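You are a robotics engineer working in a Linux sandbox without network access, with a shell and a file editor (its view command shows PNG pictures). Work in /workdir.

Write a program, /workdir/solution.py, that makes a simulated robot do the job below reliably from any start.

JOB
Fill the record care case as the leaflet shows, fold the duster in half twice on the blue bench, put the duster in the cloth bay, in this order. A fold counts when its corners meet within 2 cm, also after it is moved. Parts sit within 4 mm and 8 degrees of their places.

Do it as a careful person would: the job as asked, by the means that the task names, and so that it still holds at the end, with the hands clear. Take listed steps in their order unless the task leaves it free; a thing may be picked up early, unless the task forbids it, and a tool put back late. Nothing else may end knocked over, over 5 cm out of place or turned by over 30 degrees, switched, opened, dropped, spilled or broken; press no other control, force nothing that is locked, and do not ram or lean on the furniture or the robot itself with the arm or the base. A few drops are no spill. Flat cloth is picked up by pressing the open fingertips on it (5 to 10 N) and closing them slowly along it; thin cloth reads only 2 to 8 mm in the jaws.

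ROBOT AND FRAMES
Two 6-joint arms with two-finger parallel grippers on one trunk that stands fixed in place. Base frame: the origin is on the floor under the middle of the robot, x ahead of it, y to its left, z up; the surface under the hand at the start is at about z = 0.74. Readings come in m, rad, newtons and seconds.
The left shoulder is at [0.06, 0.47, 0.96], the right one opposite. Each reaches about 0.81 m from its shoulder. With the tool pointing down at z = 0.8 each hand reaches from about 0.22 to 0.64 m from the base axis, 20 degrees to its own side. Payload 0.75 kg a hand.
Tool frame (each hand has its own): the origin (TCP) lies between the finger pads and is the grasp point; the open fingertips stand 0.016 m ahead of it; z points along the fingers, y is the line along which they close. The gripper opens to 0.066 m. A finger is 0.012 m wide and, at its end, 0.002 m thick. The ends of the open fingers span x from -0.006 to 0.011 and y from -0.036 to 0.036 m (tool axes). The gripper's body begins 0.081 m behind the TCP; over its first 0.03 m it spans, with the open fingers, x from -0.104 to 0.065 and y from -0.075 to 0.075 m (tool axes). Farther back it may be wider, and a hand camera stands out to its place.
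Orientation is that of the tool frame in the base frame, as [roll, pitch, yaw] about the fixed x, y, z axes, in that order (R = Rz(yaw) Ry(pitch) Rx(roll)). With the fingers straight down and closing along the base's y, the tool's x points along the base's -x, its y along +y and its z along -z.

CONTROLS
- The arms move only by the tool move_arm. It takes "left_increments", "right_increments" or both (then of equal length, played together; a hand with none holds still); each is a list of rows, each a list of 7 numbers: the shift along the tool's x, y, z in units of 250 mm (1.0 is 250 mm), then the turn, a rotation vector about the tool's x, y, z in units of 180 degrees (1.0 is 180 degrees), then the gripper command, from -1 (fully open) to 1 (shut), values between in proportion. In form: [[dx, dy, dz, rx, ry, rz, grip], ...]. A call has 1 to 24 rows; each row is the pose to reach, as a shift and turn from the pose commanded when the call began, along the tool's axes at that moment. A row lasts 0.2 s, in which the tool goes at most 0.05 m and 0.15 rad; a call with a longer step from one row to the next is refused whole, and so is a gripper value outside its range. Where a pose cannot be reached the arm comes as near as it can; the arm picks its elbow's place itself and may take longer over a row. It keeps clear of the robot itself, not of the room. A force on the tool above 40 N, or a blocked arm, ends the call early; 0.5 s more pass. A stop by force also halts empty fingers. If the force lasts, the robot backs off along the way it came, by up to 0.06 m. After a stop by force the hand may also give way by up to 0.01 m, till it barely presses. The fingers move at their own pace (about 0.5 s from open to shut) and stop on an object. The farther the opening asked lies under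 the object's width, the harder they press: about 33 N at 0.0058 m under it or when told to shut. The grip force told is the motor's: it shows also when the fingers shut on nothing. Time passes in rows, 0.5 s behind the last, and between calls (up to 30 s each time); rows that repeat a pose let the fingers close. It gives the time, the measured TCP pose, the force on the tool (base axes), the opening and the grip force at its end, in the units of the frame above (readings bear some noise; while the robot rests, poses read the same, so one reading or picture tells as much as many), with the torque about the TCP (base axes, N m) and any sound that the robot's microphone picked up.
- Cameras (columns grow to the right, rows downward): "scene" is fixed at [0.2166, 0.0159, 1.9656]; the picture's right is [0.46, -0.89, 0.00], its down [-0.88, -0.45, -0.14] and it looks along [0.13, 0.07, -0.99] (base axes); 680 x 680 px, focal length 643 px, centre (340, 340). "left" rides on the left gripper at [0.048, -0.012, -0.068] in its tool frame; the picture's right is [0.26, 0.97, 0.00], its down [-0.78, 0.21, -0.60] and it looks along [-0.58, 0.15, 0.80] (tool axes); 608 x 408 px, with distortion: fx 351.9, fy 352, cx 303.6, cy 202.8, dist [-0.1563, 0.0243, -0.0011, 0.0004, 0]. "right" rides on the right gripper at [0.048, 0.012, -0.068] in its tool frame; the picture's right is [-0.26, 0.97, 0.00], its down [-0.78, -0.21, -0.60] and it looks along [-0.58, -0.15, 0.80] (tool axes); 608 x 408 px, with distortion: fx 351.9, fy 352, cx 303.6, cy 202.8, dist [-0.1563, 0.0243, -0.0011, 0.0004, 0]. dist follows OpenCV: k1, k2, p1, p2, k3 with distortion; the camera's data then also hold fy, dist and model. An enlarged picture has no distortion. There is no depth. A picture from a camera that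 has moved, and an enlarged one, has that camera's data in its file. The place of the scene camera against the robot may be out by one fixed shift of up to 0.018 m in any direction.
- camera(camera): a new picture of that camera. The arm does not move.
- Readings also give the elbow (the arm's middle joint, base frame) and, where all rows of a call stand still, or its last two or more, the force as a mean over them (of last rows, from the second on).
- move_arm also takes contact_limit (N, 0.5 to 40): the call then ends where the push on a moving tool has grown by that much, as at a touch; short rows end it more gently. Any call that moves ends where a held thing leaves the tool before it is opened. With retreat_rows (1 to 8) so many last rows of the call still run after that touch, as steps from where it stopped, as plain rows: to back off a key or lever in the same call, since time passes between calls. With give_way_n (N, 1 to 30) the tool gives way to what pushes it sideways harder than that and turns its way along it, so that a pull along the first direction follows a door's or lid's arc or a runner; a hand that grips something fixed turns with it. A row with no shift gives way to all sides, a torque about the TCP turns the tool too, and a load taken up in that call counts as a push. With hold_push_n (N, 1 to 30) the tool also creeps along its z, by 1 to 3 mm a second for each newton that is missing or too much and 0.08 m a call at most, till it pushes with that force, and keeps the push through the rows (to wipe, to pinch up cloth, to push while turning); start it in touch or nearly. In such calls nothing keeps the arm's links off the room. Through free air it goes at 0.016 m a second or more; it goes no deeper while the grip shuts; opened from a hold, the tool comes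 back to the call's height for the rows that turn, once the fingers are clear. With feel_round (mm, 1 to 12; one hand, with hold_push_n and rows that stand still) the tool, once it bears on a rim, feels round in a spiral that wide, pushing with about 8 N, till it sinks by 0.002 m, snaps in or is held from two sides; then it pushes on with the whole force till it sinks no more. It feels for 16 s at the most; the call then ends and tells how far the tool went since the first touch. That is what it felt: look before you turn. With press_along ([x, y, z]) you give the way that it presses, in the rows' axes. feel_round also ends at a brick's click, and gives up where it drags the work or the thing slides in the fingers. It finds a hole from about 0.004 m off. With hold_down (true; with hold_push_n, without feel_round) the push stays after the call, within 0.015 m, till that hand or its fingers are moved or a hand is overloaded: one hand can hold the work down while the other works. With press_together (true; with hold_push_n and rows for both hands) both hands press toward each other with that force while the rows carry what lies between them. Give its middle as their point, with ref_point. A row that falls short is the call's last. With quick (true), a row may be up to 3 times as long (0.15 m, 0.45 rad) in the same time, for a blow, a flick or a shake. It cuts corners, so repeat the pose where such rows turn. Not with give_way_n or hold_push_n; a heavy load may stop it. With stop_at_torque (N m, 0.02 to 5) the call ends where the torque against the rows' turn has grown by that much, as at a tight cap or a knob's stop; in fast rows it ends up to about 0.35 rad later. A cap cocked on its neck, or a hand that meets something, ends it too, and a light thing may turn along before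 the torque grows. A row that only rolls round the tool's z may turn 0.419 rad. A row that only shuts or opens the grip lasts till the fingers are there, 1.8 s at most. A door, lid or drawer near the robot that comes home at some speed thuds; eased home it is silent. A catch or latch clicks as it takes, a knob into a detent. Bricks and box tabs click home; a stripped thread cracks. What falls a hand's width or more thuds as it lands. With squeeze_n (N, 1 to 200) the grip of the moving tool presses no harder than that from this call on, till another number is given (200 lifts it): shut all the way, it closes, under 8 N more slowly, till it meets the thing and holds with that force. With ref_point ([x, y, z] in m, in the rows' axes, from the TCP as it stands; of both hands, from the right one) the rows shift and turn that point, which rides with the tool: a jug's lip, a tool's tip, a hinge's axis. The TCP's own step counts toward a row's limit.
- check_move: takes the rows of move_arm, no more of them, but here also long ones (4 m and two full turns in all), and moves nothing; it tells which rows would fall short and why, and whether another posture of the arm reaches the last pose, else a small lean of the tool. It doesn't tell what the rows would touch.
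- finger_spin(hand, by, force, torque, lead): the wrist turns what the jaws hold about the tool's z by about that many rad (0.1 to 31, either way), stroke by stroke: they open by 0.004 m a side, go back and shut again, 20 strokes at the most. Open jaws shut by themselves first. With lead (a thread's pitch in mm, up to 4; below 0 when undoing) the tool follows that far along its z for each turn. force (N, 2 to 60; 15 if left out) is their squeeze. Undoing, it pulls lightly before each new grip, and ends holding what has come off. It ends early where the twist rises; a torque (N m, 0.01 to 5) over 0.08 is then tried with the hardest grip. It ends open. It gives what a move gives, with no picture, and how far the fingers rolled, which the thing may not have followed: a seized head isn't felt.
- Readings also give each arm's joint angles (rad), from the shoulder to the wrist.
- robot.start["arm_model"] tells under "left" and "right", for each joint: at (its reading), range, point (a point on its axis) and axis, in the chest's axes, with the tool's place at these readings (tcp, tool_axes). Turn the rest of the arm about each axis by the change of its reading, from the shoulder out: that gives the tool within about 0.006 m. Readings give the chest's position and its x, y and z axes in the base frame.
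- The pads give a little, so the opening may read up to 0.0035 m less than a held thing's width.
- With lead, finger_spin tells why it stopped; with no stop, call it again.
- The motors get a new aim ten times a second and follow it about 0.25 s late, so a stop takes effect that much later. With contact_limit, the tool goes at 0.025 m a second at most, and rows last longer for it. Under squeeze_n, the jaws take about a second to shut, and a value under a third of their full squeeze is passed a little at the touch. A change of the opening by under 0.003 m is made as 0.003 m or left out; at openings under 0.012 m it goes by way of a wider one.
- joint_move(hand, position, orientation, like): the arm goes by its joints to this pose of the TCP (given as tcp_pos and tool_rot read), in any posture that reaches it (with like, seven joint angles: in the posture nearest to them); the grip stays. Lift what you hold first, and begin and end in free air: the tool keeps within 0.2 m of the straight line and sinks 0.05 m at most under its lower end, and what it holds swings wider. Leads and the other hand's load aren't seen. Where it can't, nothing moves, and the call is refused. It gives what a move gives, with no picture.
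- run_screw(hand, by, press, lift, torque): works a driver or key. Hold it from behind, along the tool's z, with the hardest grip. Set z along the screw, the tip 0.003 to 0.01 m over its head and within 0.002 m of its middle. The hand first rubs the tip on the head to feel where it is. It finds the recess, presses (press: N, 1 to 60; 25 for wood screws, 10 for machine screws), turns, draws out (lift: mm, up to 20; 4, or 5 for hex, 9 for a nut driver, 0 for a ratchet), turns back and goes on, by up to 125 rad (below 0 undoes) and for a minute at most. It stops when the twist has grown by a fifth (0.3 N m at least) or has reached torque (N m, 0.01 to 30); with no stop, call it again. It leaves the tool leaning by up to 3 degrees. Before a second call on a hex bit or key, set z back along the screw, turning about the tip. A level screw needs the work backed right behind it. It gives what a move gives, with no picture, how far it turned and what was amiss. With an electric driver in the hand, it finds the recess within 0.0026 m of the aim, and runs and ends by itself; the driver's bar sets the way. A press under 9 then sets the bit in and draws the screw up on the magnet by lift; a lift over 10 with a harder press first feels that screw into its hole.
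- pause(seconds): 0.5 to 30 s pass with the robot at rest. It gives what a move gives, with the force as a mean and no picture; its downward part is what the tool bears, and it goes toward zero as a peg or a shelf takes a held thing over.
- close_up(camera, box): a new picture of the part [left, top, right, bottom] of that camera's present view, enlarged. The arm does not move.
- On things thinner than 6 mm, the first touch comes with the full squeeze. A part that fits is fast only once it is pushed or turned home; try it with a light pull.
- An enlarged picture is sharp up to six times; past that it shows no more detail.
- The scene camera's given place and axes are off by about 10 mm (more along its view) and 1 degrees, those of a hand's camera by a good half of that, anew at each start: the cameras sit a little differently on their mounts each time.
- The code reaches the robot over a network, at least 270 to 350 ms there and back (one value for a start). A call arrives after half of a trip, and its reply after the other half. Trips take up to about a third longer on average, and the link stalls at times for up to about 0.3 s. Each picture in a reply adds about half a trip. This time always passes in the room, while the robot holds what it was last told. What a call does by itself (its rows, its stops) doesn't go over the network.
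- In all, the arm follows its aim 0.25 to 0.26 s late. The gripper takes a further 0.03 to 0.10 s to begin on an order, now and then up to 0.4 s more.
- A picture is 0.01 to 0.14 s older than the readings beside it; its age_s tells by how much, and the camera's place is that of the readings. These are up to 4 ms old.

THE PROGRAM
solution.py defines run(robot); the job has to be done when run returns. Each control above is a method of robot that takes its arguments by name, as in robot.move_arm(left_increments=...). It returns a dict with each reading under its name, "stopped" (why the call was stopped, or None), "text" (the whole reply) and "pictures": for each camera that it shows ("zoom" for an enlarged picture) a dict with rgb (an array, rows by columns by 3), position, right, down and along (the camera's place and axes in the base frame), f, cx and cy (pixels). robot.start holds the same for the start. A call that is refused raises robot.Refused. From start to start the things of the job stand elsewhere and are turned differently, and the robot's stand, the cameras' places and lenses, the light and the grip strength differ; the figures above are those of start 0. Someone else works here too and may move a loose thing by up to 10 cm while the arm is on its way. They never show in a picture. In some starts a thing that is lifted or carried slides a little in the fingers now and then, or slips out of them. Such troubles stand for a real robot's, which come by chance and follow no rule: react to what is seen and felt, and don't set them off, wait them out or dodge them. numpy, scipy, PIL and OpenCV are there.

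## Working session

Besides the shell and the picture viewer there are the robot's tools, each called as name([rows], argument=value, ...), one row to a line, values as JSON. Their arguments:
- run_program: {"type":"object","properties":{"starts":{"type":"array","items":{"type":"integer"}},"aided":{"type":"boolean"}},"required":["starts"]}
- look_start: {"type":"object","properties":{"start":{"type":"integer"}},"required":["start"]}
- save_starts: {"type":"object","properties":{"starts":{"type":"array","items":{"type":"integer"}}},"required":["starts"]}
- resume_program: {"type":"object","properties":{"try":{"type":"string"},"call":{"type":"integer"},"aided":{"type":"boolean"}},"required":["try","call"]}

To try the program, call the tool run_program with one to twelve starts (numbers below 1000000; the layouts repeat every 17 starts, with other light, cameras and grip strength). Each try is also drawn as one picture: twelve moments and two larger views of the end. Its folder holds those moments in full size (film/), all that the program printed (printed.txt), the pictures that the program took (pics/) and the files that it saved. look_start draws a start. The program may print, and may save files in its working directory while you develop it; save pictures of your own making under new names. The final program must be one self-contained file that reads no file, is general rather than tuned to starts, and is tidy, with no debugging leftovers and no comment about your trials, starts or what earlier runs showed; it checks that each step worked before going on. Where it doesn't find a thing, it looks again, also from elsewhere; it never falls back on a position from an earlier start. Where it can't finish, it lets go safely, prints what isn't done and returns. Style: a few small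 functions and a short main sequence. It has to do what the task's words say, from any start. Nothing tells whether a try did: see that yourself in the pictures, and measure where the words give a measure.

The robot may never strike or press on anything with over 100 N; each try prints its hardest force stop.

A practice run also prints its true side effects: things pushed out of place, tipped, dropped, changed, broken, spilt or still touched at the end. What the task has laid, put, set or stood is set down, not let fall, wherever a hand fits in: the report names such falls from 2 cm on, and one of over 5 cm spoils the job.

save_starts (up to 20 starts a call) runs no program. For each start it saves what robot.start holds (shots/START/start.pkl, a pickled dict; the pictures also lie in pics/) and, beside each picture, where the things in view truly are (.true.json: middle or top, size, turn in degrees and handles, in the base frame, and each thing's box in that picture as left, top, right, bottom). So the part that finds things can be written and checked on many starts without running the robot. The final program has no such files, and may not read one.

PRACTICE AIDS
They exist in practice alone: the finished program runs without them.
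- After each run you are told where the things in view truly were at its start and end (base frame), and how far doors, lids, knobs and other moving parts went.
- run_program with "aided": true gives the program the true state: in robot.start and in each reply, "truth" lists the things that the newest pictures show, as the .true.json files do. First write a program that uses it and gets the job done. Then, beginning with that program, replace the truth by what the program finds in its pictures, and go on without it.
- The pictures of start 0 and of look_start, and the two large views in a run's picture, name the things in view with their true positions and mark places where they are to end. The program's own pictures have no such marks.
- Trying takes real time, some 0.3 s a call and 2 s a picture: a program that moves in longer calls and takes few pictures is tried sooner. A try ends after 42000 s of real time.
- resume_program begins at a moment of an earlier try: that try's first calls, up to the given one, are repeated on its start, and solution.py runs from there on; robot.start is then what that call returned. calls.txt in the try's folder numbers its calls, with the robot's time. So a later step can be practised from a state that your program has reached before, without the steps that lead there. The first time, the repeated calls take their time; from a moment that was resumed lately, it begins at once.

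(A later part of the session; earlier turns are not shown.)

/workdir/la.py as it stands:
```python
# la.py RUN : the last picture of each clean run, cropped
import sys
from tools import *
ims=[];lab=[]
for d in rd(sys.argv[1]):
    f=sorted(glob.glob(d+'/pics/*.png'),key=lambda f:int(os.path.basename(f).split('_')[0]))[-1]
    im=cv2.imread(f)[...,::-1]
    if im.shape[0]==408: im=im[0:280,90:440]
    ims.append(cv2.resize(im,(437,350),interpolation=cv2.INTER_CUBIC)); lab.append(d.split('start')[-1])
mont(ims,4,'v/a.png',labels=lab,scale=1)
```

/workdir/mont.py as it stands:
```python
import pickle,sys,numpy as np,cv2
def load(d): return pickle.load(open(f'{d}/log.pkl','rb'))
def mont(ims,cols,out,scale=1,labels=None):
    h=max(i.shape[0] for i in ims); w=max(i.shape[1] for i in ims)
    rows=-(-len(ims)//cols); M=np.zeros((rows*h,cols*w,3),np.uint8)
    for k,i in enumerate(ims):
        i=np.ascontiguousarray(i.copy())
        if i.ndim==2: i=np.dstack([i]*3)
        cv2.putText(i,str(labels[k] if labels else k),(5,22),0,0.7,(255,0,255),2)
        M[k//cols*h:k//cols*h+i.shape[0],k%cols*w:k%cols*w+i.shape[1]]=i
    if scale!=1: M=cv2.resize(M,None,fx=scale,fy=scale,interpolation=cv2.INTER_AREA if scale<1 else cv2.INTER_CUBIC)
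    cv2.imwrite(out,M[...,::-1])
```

```bash
cd /workdir && ls runs/204_start234 runs/204_start234/film; cat endp.py; cat tools.py | head -80; cat src/30_arm.py
```

```text
runs/204_start234:
calls.txt
film
film.png
pics
printed.txt
solution.py

runs/204_start234/film:
00_0s.png
01_50s.png
02_100s.png
03_172s.png
04_289s.png
05_407s.png
06_627s.png
07_815s.png
08_900s.png
09_1021s.png
10_1086s.png
11_1210s.png
# endp.py cols RUN... : the hand camera's last view of the bay as a map
import sys,re
from tools import *
ims=[];lab=[]
for d in sum([rd(p) for p in sys.argv[2:]],[]):
    t=open(d+'/notes.txt').read(); m=re.findall(r"\[(\d+) \d+\] IN_BAY",t)
    if not m: continue
    D=load(d); n=max(v['n'] for v in D['views'] if v['n']<int(m[-1]) and v['meta']['f']<400); v=view(d,n); c=D['keep']['case']
    im,_=v.top_view(c[0,3]+np.arange(0.13,-0.13,-0.0008),c[1,3]+np.arange(0.22,-0.04,-0.0008),BENCH+0.012)
    ims.append(im.clip(0,255).astype(np.uint8)); lab.append(d.split('/')[-1].replace('start',''))
mont(ims,int(sys.argv[1]),'v/a.png',labels=lab,scale=1)
import pickle,glob,json,cv2,numpy as np,os
from mont import mont
from core import *
np.set_printoptions(precision=4,suppress=True,linewidth=200)
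def rd(pat): return sorted(glob.glob(f'/workdir/runs/{pat}*'))
_L={}
def load(d):
    if d not in _L: _L[d]=pickle.load(open(f'{d}/log.pkl','rb'))
    return _L[d]
_M={}
def view(d,n):
    D=load(d); v=[v for v in D['views'] if v['n']==n][0]
    if d not in _M:
        fs=[f for f in sorted(glob.glob(f'{d}/pics/*.json')) if not f.endswith('true.json') and not os.path.basename(f).startswith('000')]
        fs.sort(key=lambda f:int(os.path.basename(f).split('_')[0])); _M[d]=[(f,json.load(open(f))) for f in fs]
    ns=[l['n'] for l in D['log'] if l['call'] in ('camera','close_up')]; f=_M[d][ns.index(n)-len(ns)][0]
    V=View(dict(v['meta'],rgb=cv2.imread(f[:-5]+'.png')[...,::-1].copy())); V.T=v['T']; V.n=n; V.file=f; V.bench=v.get('bench',V.bench)
    V.hidden=np.unpackbits(v['hidden'])[:V.hidden.size].reshape(V.hidden.shape); return V
def dots(im,px,col=(0,255,0),r=10):
    for p in px: cv2.circle(im,tuple(np.clip(np.round(p*16),-1e5,1e5).astype(int).tolist()),r,col,-1,cv2.LINE_AA,4)
    return im
def overlay(v,edges,T,im=None,col=(0,255,0),r=10):
    im=np.ascontiguousarray(v.rgb.copy()) if im is None else im
    cs,_=cv2.findContours(v.hidden,0,1); cv2.drawContours(im,cs,-1,(255,0,0),1)
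    return dots(im,edge_pixels(v,edges,T)[1],col,r)
class _R:
    def __init__(s,D): s.start=D['start']
def arms_of(d):
    D=load(d); src=load(rd(D['keep']['resumed'])[0]) if 'resumed' in D['keep'] else D
    r=_R(src); r.start={**src['start'],**D['start'],'pictures':{s:dict(D['views'][0]['meta'],rgb=np.zeros((16,16,3),np.uint8)) for s in ('left','right')}}; A=[Arm(r,s) for s in ('left','right')]
    for a in A: a.errors=D['keep'].get(a.side,np.zeros(18)); a.mount=D['keep'].get(a.side+'_mount',MOUNTS[a.side])
    return A
def skeleton(a,q):
    """told-frame points with radii"""
    T=a.shoulder@forward(q); up=a.shoulder@pose(turn=(0,0,q[0]))@pose(turn=(0,q[1]+CRANK,0))@pose((0,0,UPPER)); wr=apply(T,(0,0,-HAND))
    link=np.vstack([np.linspace(up[:3,3],wr,12),np.linspace(wr,apply(T,(0,0,-0.11)),5)])
    box=np.vstack([grid(np.linspace(-0.105,-0.04,4),np.linspace(-0.04,0.04,4),(-0.085,-0.13)),grid(np.linspace(-0.03,0.034,3),np.linspace(-0.075,0.075,7),(-0.065,-0.1)),grid([0.067],(-0.025,0.025),(-0.066,-0.1))])
    return np.vstack([link,apply(T,box)]),np.r_[np.full(len(link),0.035),np.zeros(len(box))]
def apart(L,qL,R,qR):
    (a,ra),(b,rb)=skeleton(L,qL),skeleton(R,qR); return (np.linalg.norm(a[:,None]-b,axis=-1)-ra[:,None]-rb).min()

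def scene_at(d,n):
    """the scene as surveyed from the last zoom up to call n"""
    D=load(d); S=Scene.__new__(Scene); S.case=D['keep']['case']; S.places={}; S.failed=[]; S.whole=view(d,[v['n'] for v in D['views'] if v['n']][0])
    if 'places' in D['keep']:
        k=max(k for k in D['keep']['places'] if k<=n); S.case,pl=D['keep']['places'][k]; S.places={p:pl[p.name] for p in PARTS if p.name in pl}; V=view(d,k)
    else:
        V=view(d,[v['n'] for v in D['views'] if v['n']<=n and v['meta']['f']>700][-1]); S.leaflet=None; S.find_leaflet(V); S.find_parts(V,PARTS)
    S.find_leaflet(V); S.find_bare(V); S.latest=V; return S,V

MOUNTS = {"left": pose((0.0476, -0.0125, -0.0677), (-0.5435, -0.4178, 1.2642)),
          "right": pose((0.0475, 0.0125, -0.0668), (-0.4484, -0.5820, 1.7592))}

# ---------------------------------------------------------------- the arms

UPPER, FORE, HAND, CRANK = np.hypot(0.05955, 0.3), 0.3, 0.1997, np.arctan2(0.05955, 0.3)
OPEN = 0.066
SAFE = BENCH + 0.16
GIVE = np.array([0, 3.7, 3, 6, 10, 0]) / 1000  # of the joints, in rad for a newton metre
ERROR_SIGMA = np.repeat([0.015, 0.05, 0.02, 0.02, 0.004, 0.007], 3)


def forward(q):
    """Tool pose from the shoulder for six joint angles."""
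    upper = pose(turn=(0, 0, q[0])) @ pose(turn=(0, q[1] + CRANK, 0)) @ pose((0, 0, UPPER), (0, q[2] - CRANK, 0))
    return upper @ pose((0, 0, FORE), (0, 0, q[3])) @ pose(turn=(0, q[4], 0)) @ pose((0, 0, HAND), (0, 0, q[5]))


def backward(T):
    """Joint angles for a tool pose from the shoulder; the elbow stays a little bent where it is out of reach."""
    wrist = T[:3, 3] - HAND * T[:3, 2]
    bend = np.arccos(np.clip((wrist @ wrist - UPPER ** 2 - FORE ** 2) / (2 * UPPER * FORE), -1, 0.96))
    waist = np.arctan2(wrist[1], wrist[0])
    lean = np.arctan2(np.hypot(*wrist[:2]), wrist[2]) - np.arctan2(FORE * np.sin(bend), UPPER + FORE * np.cos(bend))
    M = (pose(turn=(0, 0, waist)) @ pose(turn=(0, lean + bend, 0))).T @ T
    return np.array([waist, lean - CRANK, bend + CRANK, np.arctan2(M[1, 2], M[0, 2]),
                     np.arccos(np.clip(M[2, 2], -1, 1)), np.arctan2(M[2, 1], -M[2, 0])])


def moments(q, load):
    """Torque on the shoulder from the arm and its load, and on the elbow and the wrist from the load alone."""
    elbow = UPPER * np.sin(q[1] + CRANK)
    wrist, reach = elbow + FORE * np.sin(q[1] + q[2]), np.hypot(*forward(q)[:2, 3])
    return np.array([0, 8 * elbow + 7.9 * wrist + (3.4 + load) * reach, load * (reach - elbow), 0, load * (reach - wrist), 0])


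def friction_lead(q, direction, load):
    """How far the joints' aim has to lie from q to hold them there (direction 0) or to move them on (+-1)."""
    torque = moments(q, load)
    band = (3, 12.5, 7.5, 1.5, 4.5, 2.5) + torque * (0, 1.2, 0.5, 0, 2, 0)
    return band * direction / 1000 - GIVE * torque - (0, 0, 0.005, 0, 0, 0)


def sweep(start, end, pace=1.0):
    """A path on which all joints turn evenly."""
    count = int(np.abs((end - start) / (0.07, 0.1, 0.13, 0.12, 0.12, 0.12)).max() / pace) + 1
    return [start + (end - start) * (k + 1) / count for k in range(count)]


def finger_corners(opening, side):
    """Corners of the wedge that holds one finger, in the tool frame."""
    tip = grid((-0.006, 0.011), (0, 0.003), (0.016,))
    root = grid((-0.031, 0.035), (0, 0.032), (-0.052,))
    return (np.vstack([tip, root]) + (0, opening / 2, 0)) * (1, side, 1)


class Arm:
    """One arm, moved and read in the room frame."""

    def __init__(self, robot, side):
        self.robot, self.side = robot, side
        self.shoulder = pose(np.add(robot.start["arm_model"][side]["point"][1], robot.start["chest position"]))
        self.errors = np.zeros(18)  # joint offsets, then shift and turn of the arm's foot and of its camera
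        self.trim = np.zeros(6)  # what the joints need on top of their lead, as learnt at the present spot
        self.bench = None  # the bench's colour in its camera
        self.grip, self.load = OPEN, 0.0
        self.read(robot.start)
        self.aim, self.parking = self.told, self.q
        self.mount = inv(self.told) @ View(robot.start["pictures"][side]).told  # its camera in the tool frame, as told

    def read(self, reply):
        turn = Rotation.from_euler("xyz", reply[self.side + "_tool_rot"]).as_rotvec()
        self.told = pose(reply[self.side + "_tcp_pos"], turn)
        self.opening = reply[self.side + "_opening"]
        self.force = np.array(reply[self.side + "_force"])

    @property
    def q(self):
        return backward(inv(self.shoulder) @ self.told)

    @property
    def T(self):
        return self.place(self.q)

    @property
    def foot(self):
        """The shoulder's place in the room frame."""
        return self.shoulder @ pose(self.errors[6:9], self.errors[9:12])

    def place(self, q):
        return self.foot @ forward(q + self.errors[:6])

    def joints(self, T):
        return backward(inv(self.foot) @ T) - self.errors[:6]

    def reaches(self, T):
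        q = self.joints(T)
        return abs(q[0]) < 1.5 and -0.6 < q[1] < 1.19 and 0.55 < q[2] < 2.65 and abs(q[3]) < 1.7 and 0.3 < q[4] < 2.1 and abs(q[5]) < 2.9

    def eye(self, told):
        """True pose of the hand camera from the pose told with a picture."""
        q = backward(inv(self.shoulder) @ told @ inv(self.mount))
        return self.place(q) @ pose(self.errors[12:15], self.errors[15:]) @ self.mount

    def look(self):
        view = View(self.robot.camera(camera=self.side)["pictures"][self.side])
        self.told = view.told @ inv(self.mount)
        view.T, view.bench = self.eye(view.told), view.bench if self.bench is None else self.bench
        for side in (-1, 1):
            corners = finger_corners(self.opening, side)
            share = np.linspace(0, 1, 8)[:, None, None, None]
            points = (corners[:4, None] * (1 - share) + corners[None, 4:] * share).reshape(-1, 3)
            pixels = view.project(apply(self.T, points)).astype(np.int32)
            cv2.fillConvexPoly(view.hidden, cv2.convexHull(pixels), 1)
        return view

    def jump(self, T):
        """Go through free air by the robot's own planning, which also sets the aim anew."""
        self.aim = self.shoulder @ forward(self.joints(T))
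        angles = Rotation.from_matrix(self.aim[:3, :3]).as_euler("xyz")
        check([self], self.robot.joint_move(hand=self.side, position=self.aim[:3, 3].tolist(), orientation=angles.tolist()))

    def row(self, aim):
        return [*(twist(inv(self.aim) @ aim) / np.repeat([0.25, np.pi], 3)).tolist(), float(1 - 2 * self.grip / OPEN)]

    def lead(self, q, direction):
        return q + friction_lead(q, direction, self.load) + self.trim

    def leads(self, path, rest):
        """Joint aims that lead each joint along a path against its friction; at rest the lead is taken off."""
        steps = np.diff([self.q] + path, axis=0)
        steps += 0.3 * (path[-1] - self.q) * (len(path) < 9)
        aims = [self.lead(q, np.clip(step / 0.0008, -1, 1)) for q, step in zip(path, steps)]
        return aims + [aims[-1]] * 2 + [self.lead(path[-1], 0)] if rest else aims

    def follow(self, path, rest=True):
        play({self: self.leads(path, rest)})

    def line(self, start, goal, step):
        gap = twist(inv(start) @ goal)
        count = int(max(np.linalg.norm(gap[:3]) / step, np.linalg.norm(gap[3:]) / 0.11)) + 1
        return [self.joints(blend(start, goal, (k + 1) / count)) for k in range(count)]

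    def move(self, *goals, step=0.03, rest=True):
        """Go straight from pose to pose."""
        self.follow([q for leg in zip((self.T, *goals), goals) for q in self.line(*leg, step)], rest)

    def lower(self, start, goal, step=0.002):
        """Come from start to goal in one steady move, as small corrections stick and jump; gives what it is off."""
        self.follow(self.line(self.T, start, 0.008) + self.line(start, goal, step))
        return (self.T - goal)[:3, 3]

    def settle(self, start, goal, tolerance, tries=3):
        """Come down like that through free air, learning the joints' friction, till it ends near enough."""
        for _ in range(tries):
            off = self.lower(start, goal, 0.003)
            self.trim = self.trim + np.clip(0.6 * (self.joints(goal) - self.q), -0.006, 0.006)
            if np.linalg.norm(off * (1, 1, 0.6)) < tolerance:
                return

    def swing(self, goal):
        """Go to a pose high above the bench by turning all joints evenly."""
        self.follow(sweep(self.q, self.joints(goal)))

    def swing_aside(self):
        self.swing(self.place(self.parking))
        self.jump(self.place(self.parking))

    def stay(self, grips, **options):
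        """Keep the aim while the jaws go through these openings."""
        self.grip = grips[-1]
        rows = [[0.0] * 6 + [float(1 - 2 * grip / OPEN)] for grip in grips]
        check([self], self.robot.move_arm(**{self.side + "_increments": rows}, **options))


def check(arms, reply):
    """Take the readings of a call. One that ended early leaves the arms resting where they got to."""
    for arm in arms:
        arm.read(reply)
    if reply["stopped"] or "out of reach" in reply["text"]:
        for arm in arms:
            arm.aim = arm.shoulder @ forward(arm.lead(arm.q, 0))
        raise Retry(reply["stopped"] or "out of reach")


def play(aims):
    """Play each arm's list of joint aims as rows, all in step."""
    rows = {arm: [arm.aim] for arm in aims}
    for angles in zip(*aims.values()):
        legs = {arm: (rows[arm][-1], arm.shoulder @ forward(q)) for arm, q in zip(aims, angles)}
        steps = np.array([twist(inv(start) @ end) for start, end in legs.values()]).reshape(-1, 2, 3)
        count = int((np.linalg.norm(steps, axis=-1) / (0.047, 0.14)).max()) + 1
        for arm, leg in legs.items():
            rows[arm] += [blend(*leg, (k + 1) / count) for k in range(count)]
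    for first in range(1, max(map(len, rows.values()), default=0), 24):
        batch = {arm: poses[first:first + 24] for arm, poses in rows.items()}
        check(batch, arm.robot.move_arm(**{arm.side + "_increments": [arm.row(T) for T in batch[arm]] for arm in batch}))
        for arm in batch:
            arm.aim = batch[arm][-1]


def parkings(arm, eye):
    """Joint angles that keep the hand close by the robot's side, those first that hide least of the bench from this eye."""
    out, shoulder = np.sign(arm.shoulder[1, 3]), arm.shoulder[:3, 3]
    rays = unit(lift(grid(np.arange(0.28, 0.72, 0.02), np.arange(-0.55, 0.45, 0.02)), BENCH) - eye)

    def hiding(q):
        T = arm.place(q)
        elbow = shoulder + apply(pose(turn=(0, 0, q[0])) @ pose(turn=(0, q[1] + CRANK, 0)), (0, 0, UPPER))
        joints = [shoulder, elbow, apply(T, (0, 0, -HAND)), T[:3, 3]]
        links = np.linspace(joints[:-1], joints[1:], 8).reshape(-1, 3)
        return np.mean(np.linalg.norm(np.cross(rays[:, None], links - eye), axis=-1).min(1) < 0.055) + 0.02 * abs(q[0])

    return sorted([arm.joints(tool(shoulder + (ahead, 0.2 * out, 0.04), 0)) for ahead in np.linspace(0.2, -0.3, 5)], key=hiding)


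def viewpoints(arm, case, count):
    """Poses from which the hand camera sees the case, as unlike in their joint angles as can be."""
    mount, options = arm.mount[:3, 3], []
    middle, sight = apply(case, (0, -0.07, FOAM)), unit(np.array([-0.42, mount[1], 0.9]))
    for yaw, tilt, roll in product(np.radians(np.arange(-120, 121, 10)), np.arange(-0.45, 0.7, 0.18), (-0.35, 0, 0.35)):
        turned = tool((0, 0, 0), yaw, tilt) @ pose(turn=roll * sight)
        for distance in np.arange(0.22, 0.8, 0.06):
            T = pose(middle - apply(turned, mount + distance * sight)) @ turned
            if 0.25 < T[0, 3] < middle[0] + 0.1 and SAFE < T[2, 3] < SAFE + 0.2 and arm.reaches(T) and arm.joints(T)[4] < 1.9:
                options.append((distance + 0.1 * abs(tilt + 0.2), T))
    if len(options) < count:
        raise Unfinished("the %s hand has no view of the case" % arm.side)
    options.sort(key=lambda option: option[0])
    poses = [T for cost, T in options if cost < options[0][0] + 0.18]
    angles, chosen = np.array([arm.joints(T) for T in poses]) * (2, 3, 2, 1.5, 1.5, 0.6), [0]
    while len(chosen) < count:
        chosen.append(np.linalg.norm(angles[:, None] - angles[chosen], axis=-1).min(1).argmax())
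    order = [chosen.pop(0)]
    while chosen:
        order.append(chosen.pop(np.linalg.norm(angles[chosen] - angles[order[-1]], axis=1).argmin()))
    return [poses[k] for k in order]


def solve_errors(arm, case, sightings):
    """Set the arm's errors to those that best explain how its camera saw the case."""
    def misfit(errors):
        arm.errors = errors
        gaps = [root @ twist(inv(arm.eye(told) @ seen) @ case) for told, seen, root in sightings]
        return np.r_[np.ravel(gaps), errors / ERROR_SIGMA]

    arm.errors = least_squares(misfit, arm.errors, loss="soft_l1", f_scale=3, x_scale=ERROR_SIGMA, max_nfev=12).x


def sight_case(view, guess):
    """The case as the camera sees it, with the weight of that sighting; None if it is not found."""
    seen, share, information = fit_case(view, guess)
    if share < 0.7:
        return None
    spread = np.linalg.inv(information + np.eye(6)) + np.diag(np.repeat([1.5e-4, 4e-4], 3) ** 2)
    return view.told, inv(view.T) @ seen, np.linalg.cholesky(np.linalg.inv(spread)).T


def calibrate(arm, case, count=8):
    """Find the arm's errors from pictures of the case."""
    views, sightings, mounts = [], [], []
    for T in viewpoints(arm, case, count):
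        with suppress(Retry):
            arm.swing(T)
        told = arm.told
        views.append(arm.look())
        mounts.append(twist(inv(told) @ views[-1].told))
        guess = case if len(sightings) > 2 else match_case(views[-1], case[:2, 3], 0.09, heading(case) + np.arange(-0.2, 0.21, 0.05))
        sightings += filter(None, [sight_case(views[-1], guess)])
        if sightings:
            solve_errors(arm, case, sightings)
    arm.mount = pose(*np.median(mounts, axis=0).reshape(2, 3))
    for view in views:
        view.T = arm.eye(view.told)
    sightings = list(filter(None, [sight_case(view, case) for view in views]))
    if len(sightings) < 5:
        raise Unfinished("the %s hand's camera did not find the case" % arm.side)
    solve_errors(arm, case, sightings)
    arm.bench = np.median([view.bench for view in views], axis=0)
```

```bash
cd /workdir && python3 la.py 204
```

```text
(no output)
```

View /workdir/v/a.png

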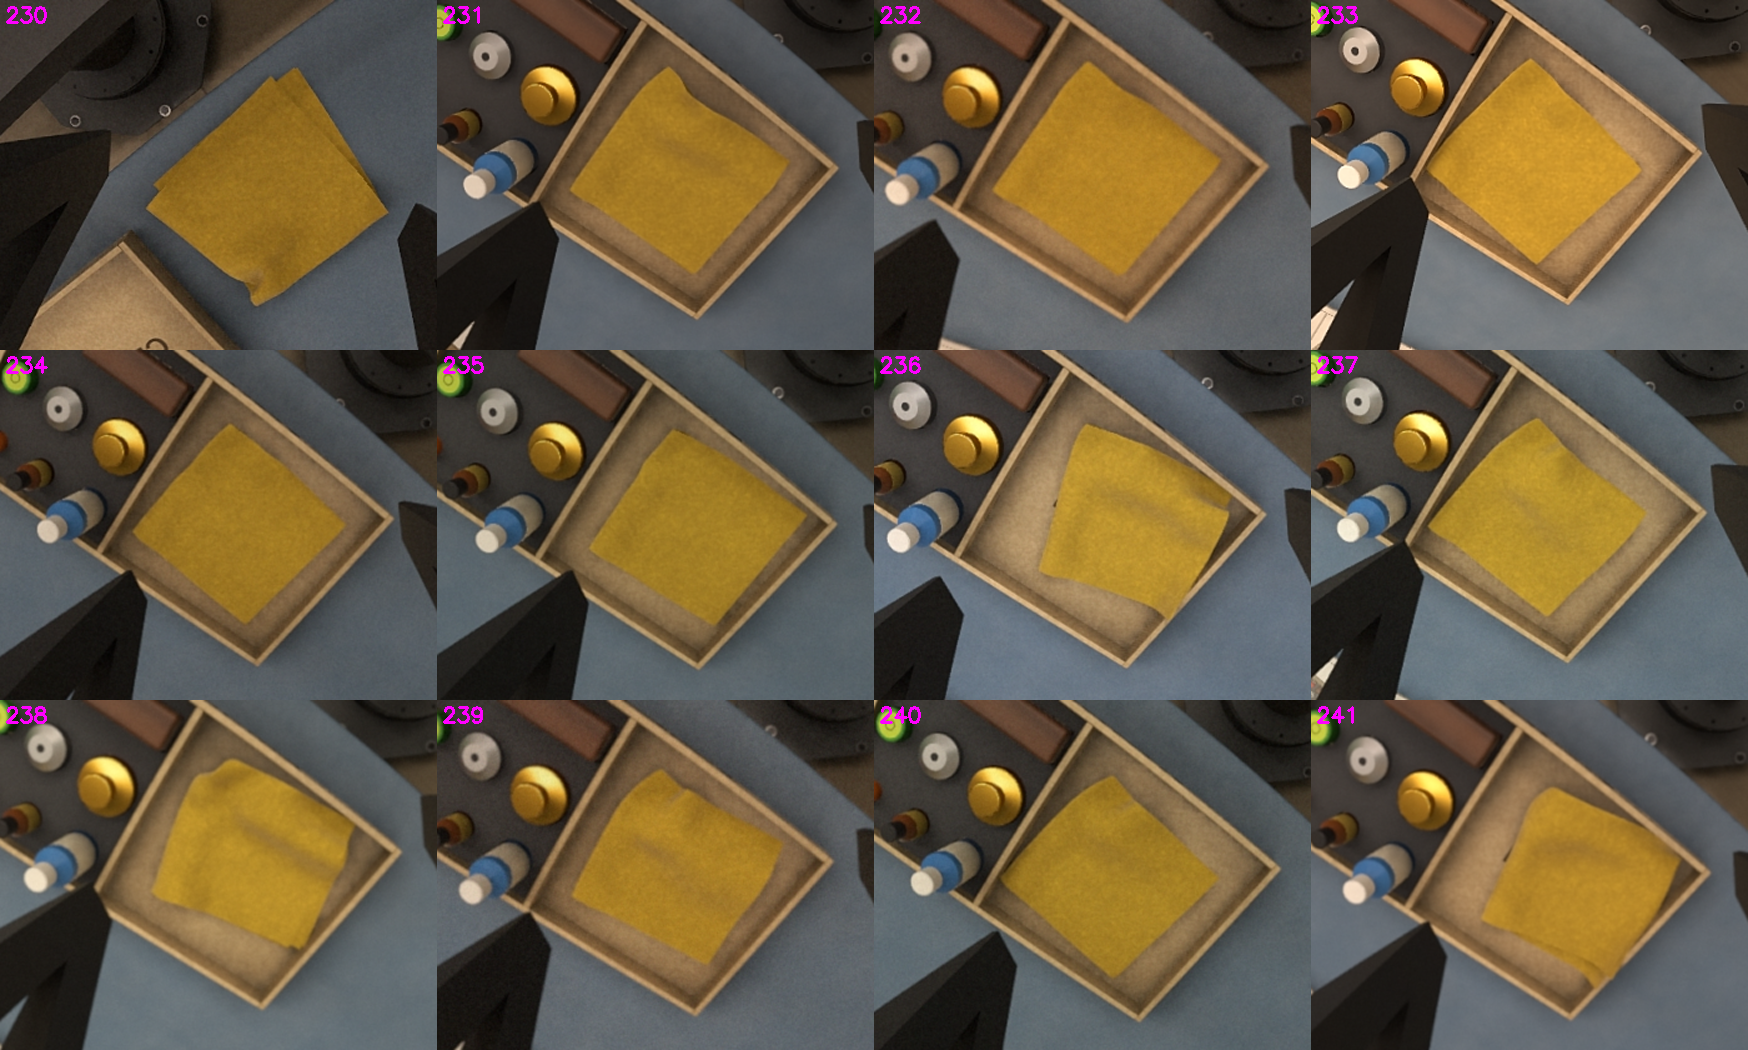

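```bash
cd /workdir && python3 - <<'E'
import cv2
from mont import mont
im=cv2.imread('runs/204_start235/film.png'); print(im.shape)
E
python3 -c "
import json,glob
for f in sorted(glob.glob('/workdir/shots/0/pics/*scene*.true.json'))[:1]:
    d=json.load(open(f))
    for t in (d if isinstance(d,list) else d.get('things',d)):
        s=json.dumps(t)
        if 'pod' in s or 'bay' in s: print(s[:600])
"
```

```text
(1000, 1280, 3)
{"name": "spare stylus pod", "centre": [0.63, -0.328, 0.756], "size": [0.03, 0.03, 0.032], "yaw": -48.0, "tilt": 0, "foot_top_z": [0.74, 0.772], "box": [598, 305, 624, 326]}
{"name": "cloth bay", "top": [0.4, -0.071, 0.746], "size": [0.188, 0.191], "yaw": -90.0}
```

```bash
cd /workdir && cat tr.py trc.py e76.py e41.py; cat sc.sh; grep -l IN_BAY runs/1[4-9]*/notes.txt | wc -l; cat runs/179_start2040/notes.txt 2>/dev/null | tail -20
```

```text
# tracing wrappers
def short(p): return ''.join(w[0] for w in p.name.split())
def mm(v): return (np.asarray(v)*1000).round(1)
def wrap(name,after=None,before=None,owner=None):
    f=getattr(owner,name) if owner else globals()[name]
    def g(*a,**k):
        if before: before(*a,**k)
        r=f(*a,**k)
        if after: after(r,*a,**k)
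        return r
    if owner: setattr(owner,name,g)
    else: globals()[name]=g
FITS=KEEP.setdefault('fits',[]); LAST={}
def terr(a,p,T):
    if not a.robot.last.get('truth'): return ''
    t=[t for t in a.robot.last['truth'] if t['name']==p.name]
    if not t: return 'nt'
    if 'W' not in LAST: LAST['W']=KEEP['case']@inv(flat(0.4,-0.355 if thing(a.robot,'blue bench')['top'][1]<0 else -0.155,BENCH))
    c=apply(LAST['W'],t[0]['centre']); e=apply(T,p.middle)-c; y=yaw_tool(a); KEEP.setdefault('truth',[]).append((CLOCK[1],p.name,c,t[0],a.T)); return 'TRUE-ERR',mm(apply(flat(0,0,0,-y),e)).tolist()
def yaw_tool(a): u=np.cross(a.T[:3,1],(0,0,1)); return np.arctan2(u[1],u[0])
def tiltof(T): return np.degrees(np.arccos(np.clip(abs(T[2,2]),0,1))).round(1)
wrap('plan_move',lambda r,S,arms,p: note('PLAN',short(r.part),r.put.__name__,r.grasp.arm.side,'cost %.2f'%r.cost,'tilt',tiltof(r.grasp.T),'at',mm(S.places[r.part][:2,3]),'to',mm(r.goal[:3,3]),'q',np.degrees(r.grasp.arm.joints(r.goal@inv(r.grasp.held))).round()))
def _fp(r,v,p,T,*a,**k):
    LAST['m']=max(r[1],LAST.get('m',0)) if LAST.get('n')==v.n else r[1]; LAST['n']=v.n
wrap('fit_part',_fp)
wrap('see_part',lambda r,S,a,p,g: (FITS.append((LAST['n'],p.name,r)),note(' see_part',mm((r-g)[:3,3]),'m %.2f'%LAST['m'],*terr(a,p,r))))
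wrap('see_held',lambda r,v,a,p,h: (FITS.append((v.n,p.name,a.T@r)),note(' held',mm((a.T@r-a.T@h)[:3,3]),'tilt',tiltof(a.T@r),'m %.2f'%LAST['m'],'open',a.opening,*terr(a,p,a.T@r),'prior',*terr(a,p,a.T@h)[1:])))
wrap('fit_case',lambda r,*a,**k: LAST.update(share=r[1]))
wrap('see_case',lambda r,S,v,g,pl: (FITS.append((v.n,'case',r)),note(' case',mm(apply(r,(0,-0.1,0))-apply(g,(0,-0.1,0))),'tilt',tiltof(r),'share %.2f'%LAST['share'])))
wrap('move',lambda r,a,*g,**k: note('  move',mm((a.T-g[-1])[:3,3]),'z',mm(a.T[2,3]-BENCH),'F',a.force),owner=Arm)
wrap('stay',lambda r,a,g,**k: note('  jaws',mm(g[-1]),mm(a.opening)),owner=Arm)
def _sv(r,S,arms,lost=None):
    KEEP.setdefault('places',{})[[v.n for v in VIEWS if v.meta['f']>700][-1]]=(S.case,{p.name:T for p,T in S.places.items()})
    note('SURVEY',[(short(p),mm((inv(S.pocket(p))@S.places[p])[:2,3]).tolist()) for p in PARTS if support(S.case,S.places[p][:3,3])>BENCH],'case',mm(S.case[:2,3]),np.degrees(heading(S.case)).round(1))
wrap('survey',_sv)

wrap('withdraw',before=lambda S,arms,m,h: note('RETRY',short(m.part),repr(sys.exc_info()[1])[:110],'open',m.grasp.arm.opening,[f.name for f in traceback.extract_tb(sys.exc_info()[2])][1:4] if sys.exc_info()[2] else ''))
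wrap('lower',lambda r,a,s,g,*k,**kw: note('  lower',mm(r),'z',mm(a.T[2,3]-BENCH),'F',a.force),owner=Arm)
wrap('sink',lambda r,*a: note('SINK',r))
def _ss(r,view,part,home):
    s=fit_part(view,part.sunk(),home,0.001,0.02,rise=0.0005); ps=[fit_part(view,part.sunk(),raised(home,z),0.002,0.1,rise=0.002) for z in (0.004,0.008,DEPTH)]; p=max(ps,key=lambda f:f[1])
    FITS.append((view.n,part.name,r)); KEEP.setdefault('seated',[]).append((view.n,part.name,home))
    note('SEATED',short(part),r is home,'m %.2f'%s[1],mm((s[0]-home)[:3,3]),'perch %.2f'%p[1],mm((p[0]-home)[:3,3]),tiltof(p[0]))
wrap('see_seated',_ss)
def axis(T): return (np.degrees(np.arccos(T[2,2])).round().item(),np.degrees(bearing(T[:3,2])).round().item())
wrap('inspect',lambda r,S,arms,p,w: (FITS.append((LAST['n'],p.name,S.places[p])),note('INSPECT',short(p),mm(apply(S.places[p],p.middle)),axis(S.places[p]),'m %.2f'%LAST['m'],'was',mm(apply(LAST['was'],p.middle)),axis(LAST['was']),'true',S.robot.truth and mm(apply(room(S.robot,S),thing(S.robot,p.name)['centre'])))),before=lambda S,arms,p,w: LAST.update(was=S.places[p]))
def _gr(S,robot,arms):
    KEEP['case']=S.case; note('case',S.case[:3,3],heading(S.case))
    for a in arms: KEEP[a.side]=a.errors; KEEP[a.side+'_bench']=a.bench; KEEP[a.side+'_mount']=a.mount
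wrap('get_ready',_gr)

# tracing wrappers for the cloth
def mm(v): return (np.asarray(v)*1000).round(1)
def mi(v): return str((np.asarray(v)*1000).round().astype(int).tolist()).replace(' ','')
def wrap(name,after=None,before=None,owner=None):
    f=getattr(owner,name) if owner else globals()[name]
    def g(*a,**k):
        if before: before(*a,**k)
        r=f(*a,**k)
        if after: after(r,*a,**k)
        return r
    if owner: setattr(owner,name,g)
    else: globals()[name]=g
def truth_corners(robot,S): return apply(room(robot,S),np.array(thing(robot,'duster')['own_corners']))
def tcorners(S,label='',half=0.26,at=(0.02,0.26,0)):
    robot=S.robot; v=S.zoom(apply(S.case,at),half)
    if not robot.truth: return
    t=thing(robot,'duster'); c=truth_corners(robot,S); KEEP.setdefault('corners',{})[v.n]=c
    d=np.linalg.norm(c[:,None]-c,axis=-1)*1000
    note('TRUE',label,mi(apply(inv(S.case),c)),'d',d[np.triu_indices(4,1)].round().astype(int),'top',t['top_z']); return c
def variant(n):
    f='/workdir/cache/variant'; k=int(open(f).read()) if os.path.exists(f) else 0; open(f,'w').write(str(k+1)); note('VARIANT',k%n); return k%n
def packed(robot,pat,jump=True):
    S,L,R=resumed(robot,pat); S.places={p:S.pocket(p) for p in PARTS}; S.leaflet=None; S.duster=None
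    if jump:
        L.jump(L.place(L.parking)); R.jump(R.place(R.parking)); S.find_leaflet(S.zoom(apply(S.case,(0.15,0,0)),0.38))
    return S,L,R
def _sd(r,S,a):
    extra=''
    if S.robot.truth:
        c=truth_corners(S.robot,S); d=np.linalg.norm(c[:,None,:2]-r[:,:2],axis=-1); extra='off '+mi(c[:,:2]-r[d.argmin(1),:2])
    note('see',a.side[0],mi(apply(inv(S.case),r)[:,:2]),'spans',mi(spans(r)),extra)
wrap('see_duster',_sd)
wrap('release',lambda r,S,arms: tcorners(S,'released'))
wrap('pinch',lambda r,S,t,*k,**o: note('pinched',[(a.side[0],mm(a.opening).item()) for a in t]))
wrap('press',lambda r,S,t,o,p: note('pressed',[(a.side[0],mi(present_touch(a,0)[:3]-t[a][:3]),'roll',round(a.T[2,1],3),'lean',present_touch(a,0)[4].round(2).item(),a.force[2].round().item()) for a in t]))
wrap('slide',before=lambda S,t,g: note('slide',[mi(apply(inv(S.case),s[:3])) for s in t.values()],'->',mi(apply(inv(S.case),g[:3])),g[3].round(2)))
wrap('in_bay',lambda r,S,a: (tcorners(S,'END',0.16,(0,0.06,0)),note('IN_BAY',r)))
wrap('release',before=lambda S,arms: sys.exc_info()[1] and note('RETRY cloth',repr(sys.exc_info()[1])[:100],[a.opening for a in arms]))
def which(robot):
    """the run whose log holds the moment that is resumed"""
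    import glob
    I=pickle.load(open('/workdir/cache/index.pkl','rb')); I.pop('done'); r=robot.start
    K=np.array([np.r_[k[0]/1000,k[1],k[2]] for k in I]); return list(I.values())[np.linalg.norm(K-np.r_[r['clock']/1000,r['left_tcp_pos'],r['right_tcp_pos']],axis=1).argmin()]
def tips(S,*arms): return [mi(apply(inv(S.case),present_touch(a,0)[:3])) for a in arms]
SC=[]
wrap('fold_twice',before=lambda S,arms: (SC.append(S),note('PACKED')))
wrap('duster_moved',lambda r,S: r and note('MOVED'))
wrap('give_up',before=lambda a: a.side=='left' and note(traceback.format_exc()))
def _carry(r,routes,*a):
    S=SC and SC[-1]
    if S and S.robot.truth and len(routes)==2 and min(a.T[2,3] for a in routes)>BENCH+0.1:
        S.robot.camera(camera='scene'); note('LIFTED',*tips(S,*routes),mi(apply(inv(S.case),truth_corners(S.robot,S))))
wrap('carry',_carry)
wrap('corner_tip',lambda r,S,a,g,i: note('tip',mi(r-g)))
def _pj(r,S,t,*k,**o): [S.robot.close_up(camera=a.side,box=[200,0,500,225]) for a in t]
wrap('pinch',_pj)

def brief(S,label,*arms):
    S.robot.camera(camera='scene'); c=apply(inv(S.case),truth_corners(S.robot,S))[:,:2]
    for a in arms: a.look()
    note('PEEK',label,[(a.side[0],mm(a.opening).item(),round(a.force[2].item())) for a in arms],'far',mi(c[0]),mi(c[3]-c[0]),'near',mi(c[1]),mi(c[2]-c[1]),thing(S.robot,'duster')['top_z'])
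N=[0]
def _sj(r,aims,o):
    if N[0]==1 and len(o)==2 and abs(o[0]-TWO_LAYERS[0].openings[0]+0.0165)<1e-6: brief(SC[-1],'held',*aims)
wrap('set_jaws',_sj)
def _ruck(S,t,o,p):
    N[0]+=1; TWO_LAYERS[1]=TWO_LAYERS[1]._replace(**VARIANTS[variant(len(VARIANTS))]); ruck(S,t,o,p); brief(S,'wave',*t)
def _pinch2(S,t,o,p): pinch_wave(S,t,o,p); brief(S,'shut',*t)
ONE_LAYER[0]=ONE_LAYER[0]._replace(action=pinch); TWO_LAYERS[:]=TWO_LAYERS[0]._replace(action=_ruck),TWO_LAYERS[1]._replace(action=_pinch2)
VARIANTS=[{}]
wrap('stow',lambda r,S,arms: note('DONE'))
run=harness(run)
#!/bin/bash
# sc.sh RUN : cloth summary
for d in /workdir/runs/$1*; do echo "== $(basename $d) packing: $(grep -c PLAN $d/notes.txt) moves, $(grep -c 'SINK False' $d/notes.txt) misses, retries: $(grep 'RETRY' $d/notes.txt | grep -v 'RETRY cloth' | sed -E 's/.*RETRY //; s/Retry\(//; s/ open.*//' | cut -c1-50 | tr '\n' ';')"
sed -n '/PACKED/,$p' $d/notes.txt | grep -E "^\[.*(PACKED|slide|pinched|TRUE|RETRY|REPLY|IN_BAY|DONE)" | grep -v "left the tool" | awk '/slide/{s=1; printf "slide; "; next} /TRUE/&&s{s=0; next} {print}' | sed -E "s/^\[([0-9]+) [0-9]+\]/\1/; s/TRUE (released|END) .* d /\1 /; s/[(),']//g; s/  +/ /g" | cut -c1-100 | tr '\n' ';'; echo; grep -E "Error|\.Unfinished|\.Retry" $d/notes.txt | cut -c1-150; done
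87
```

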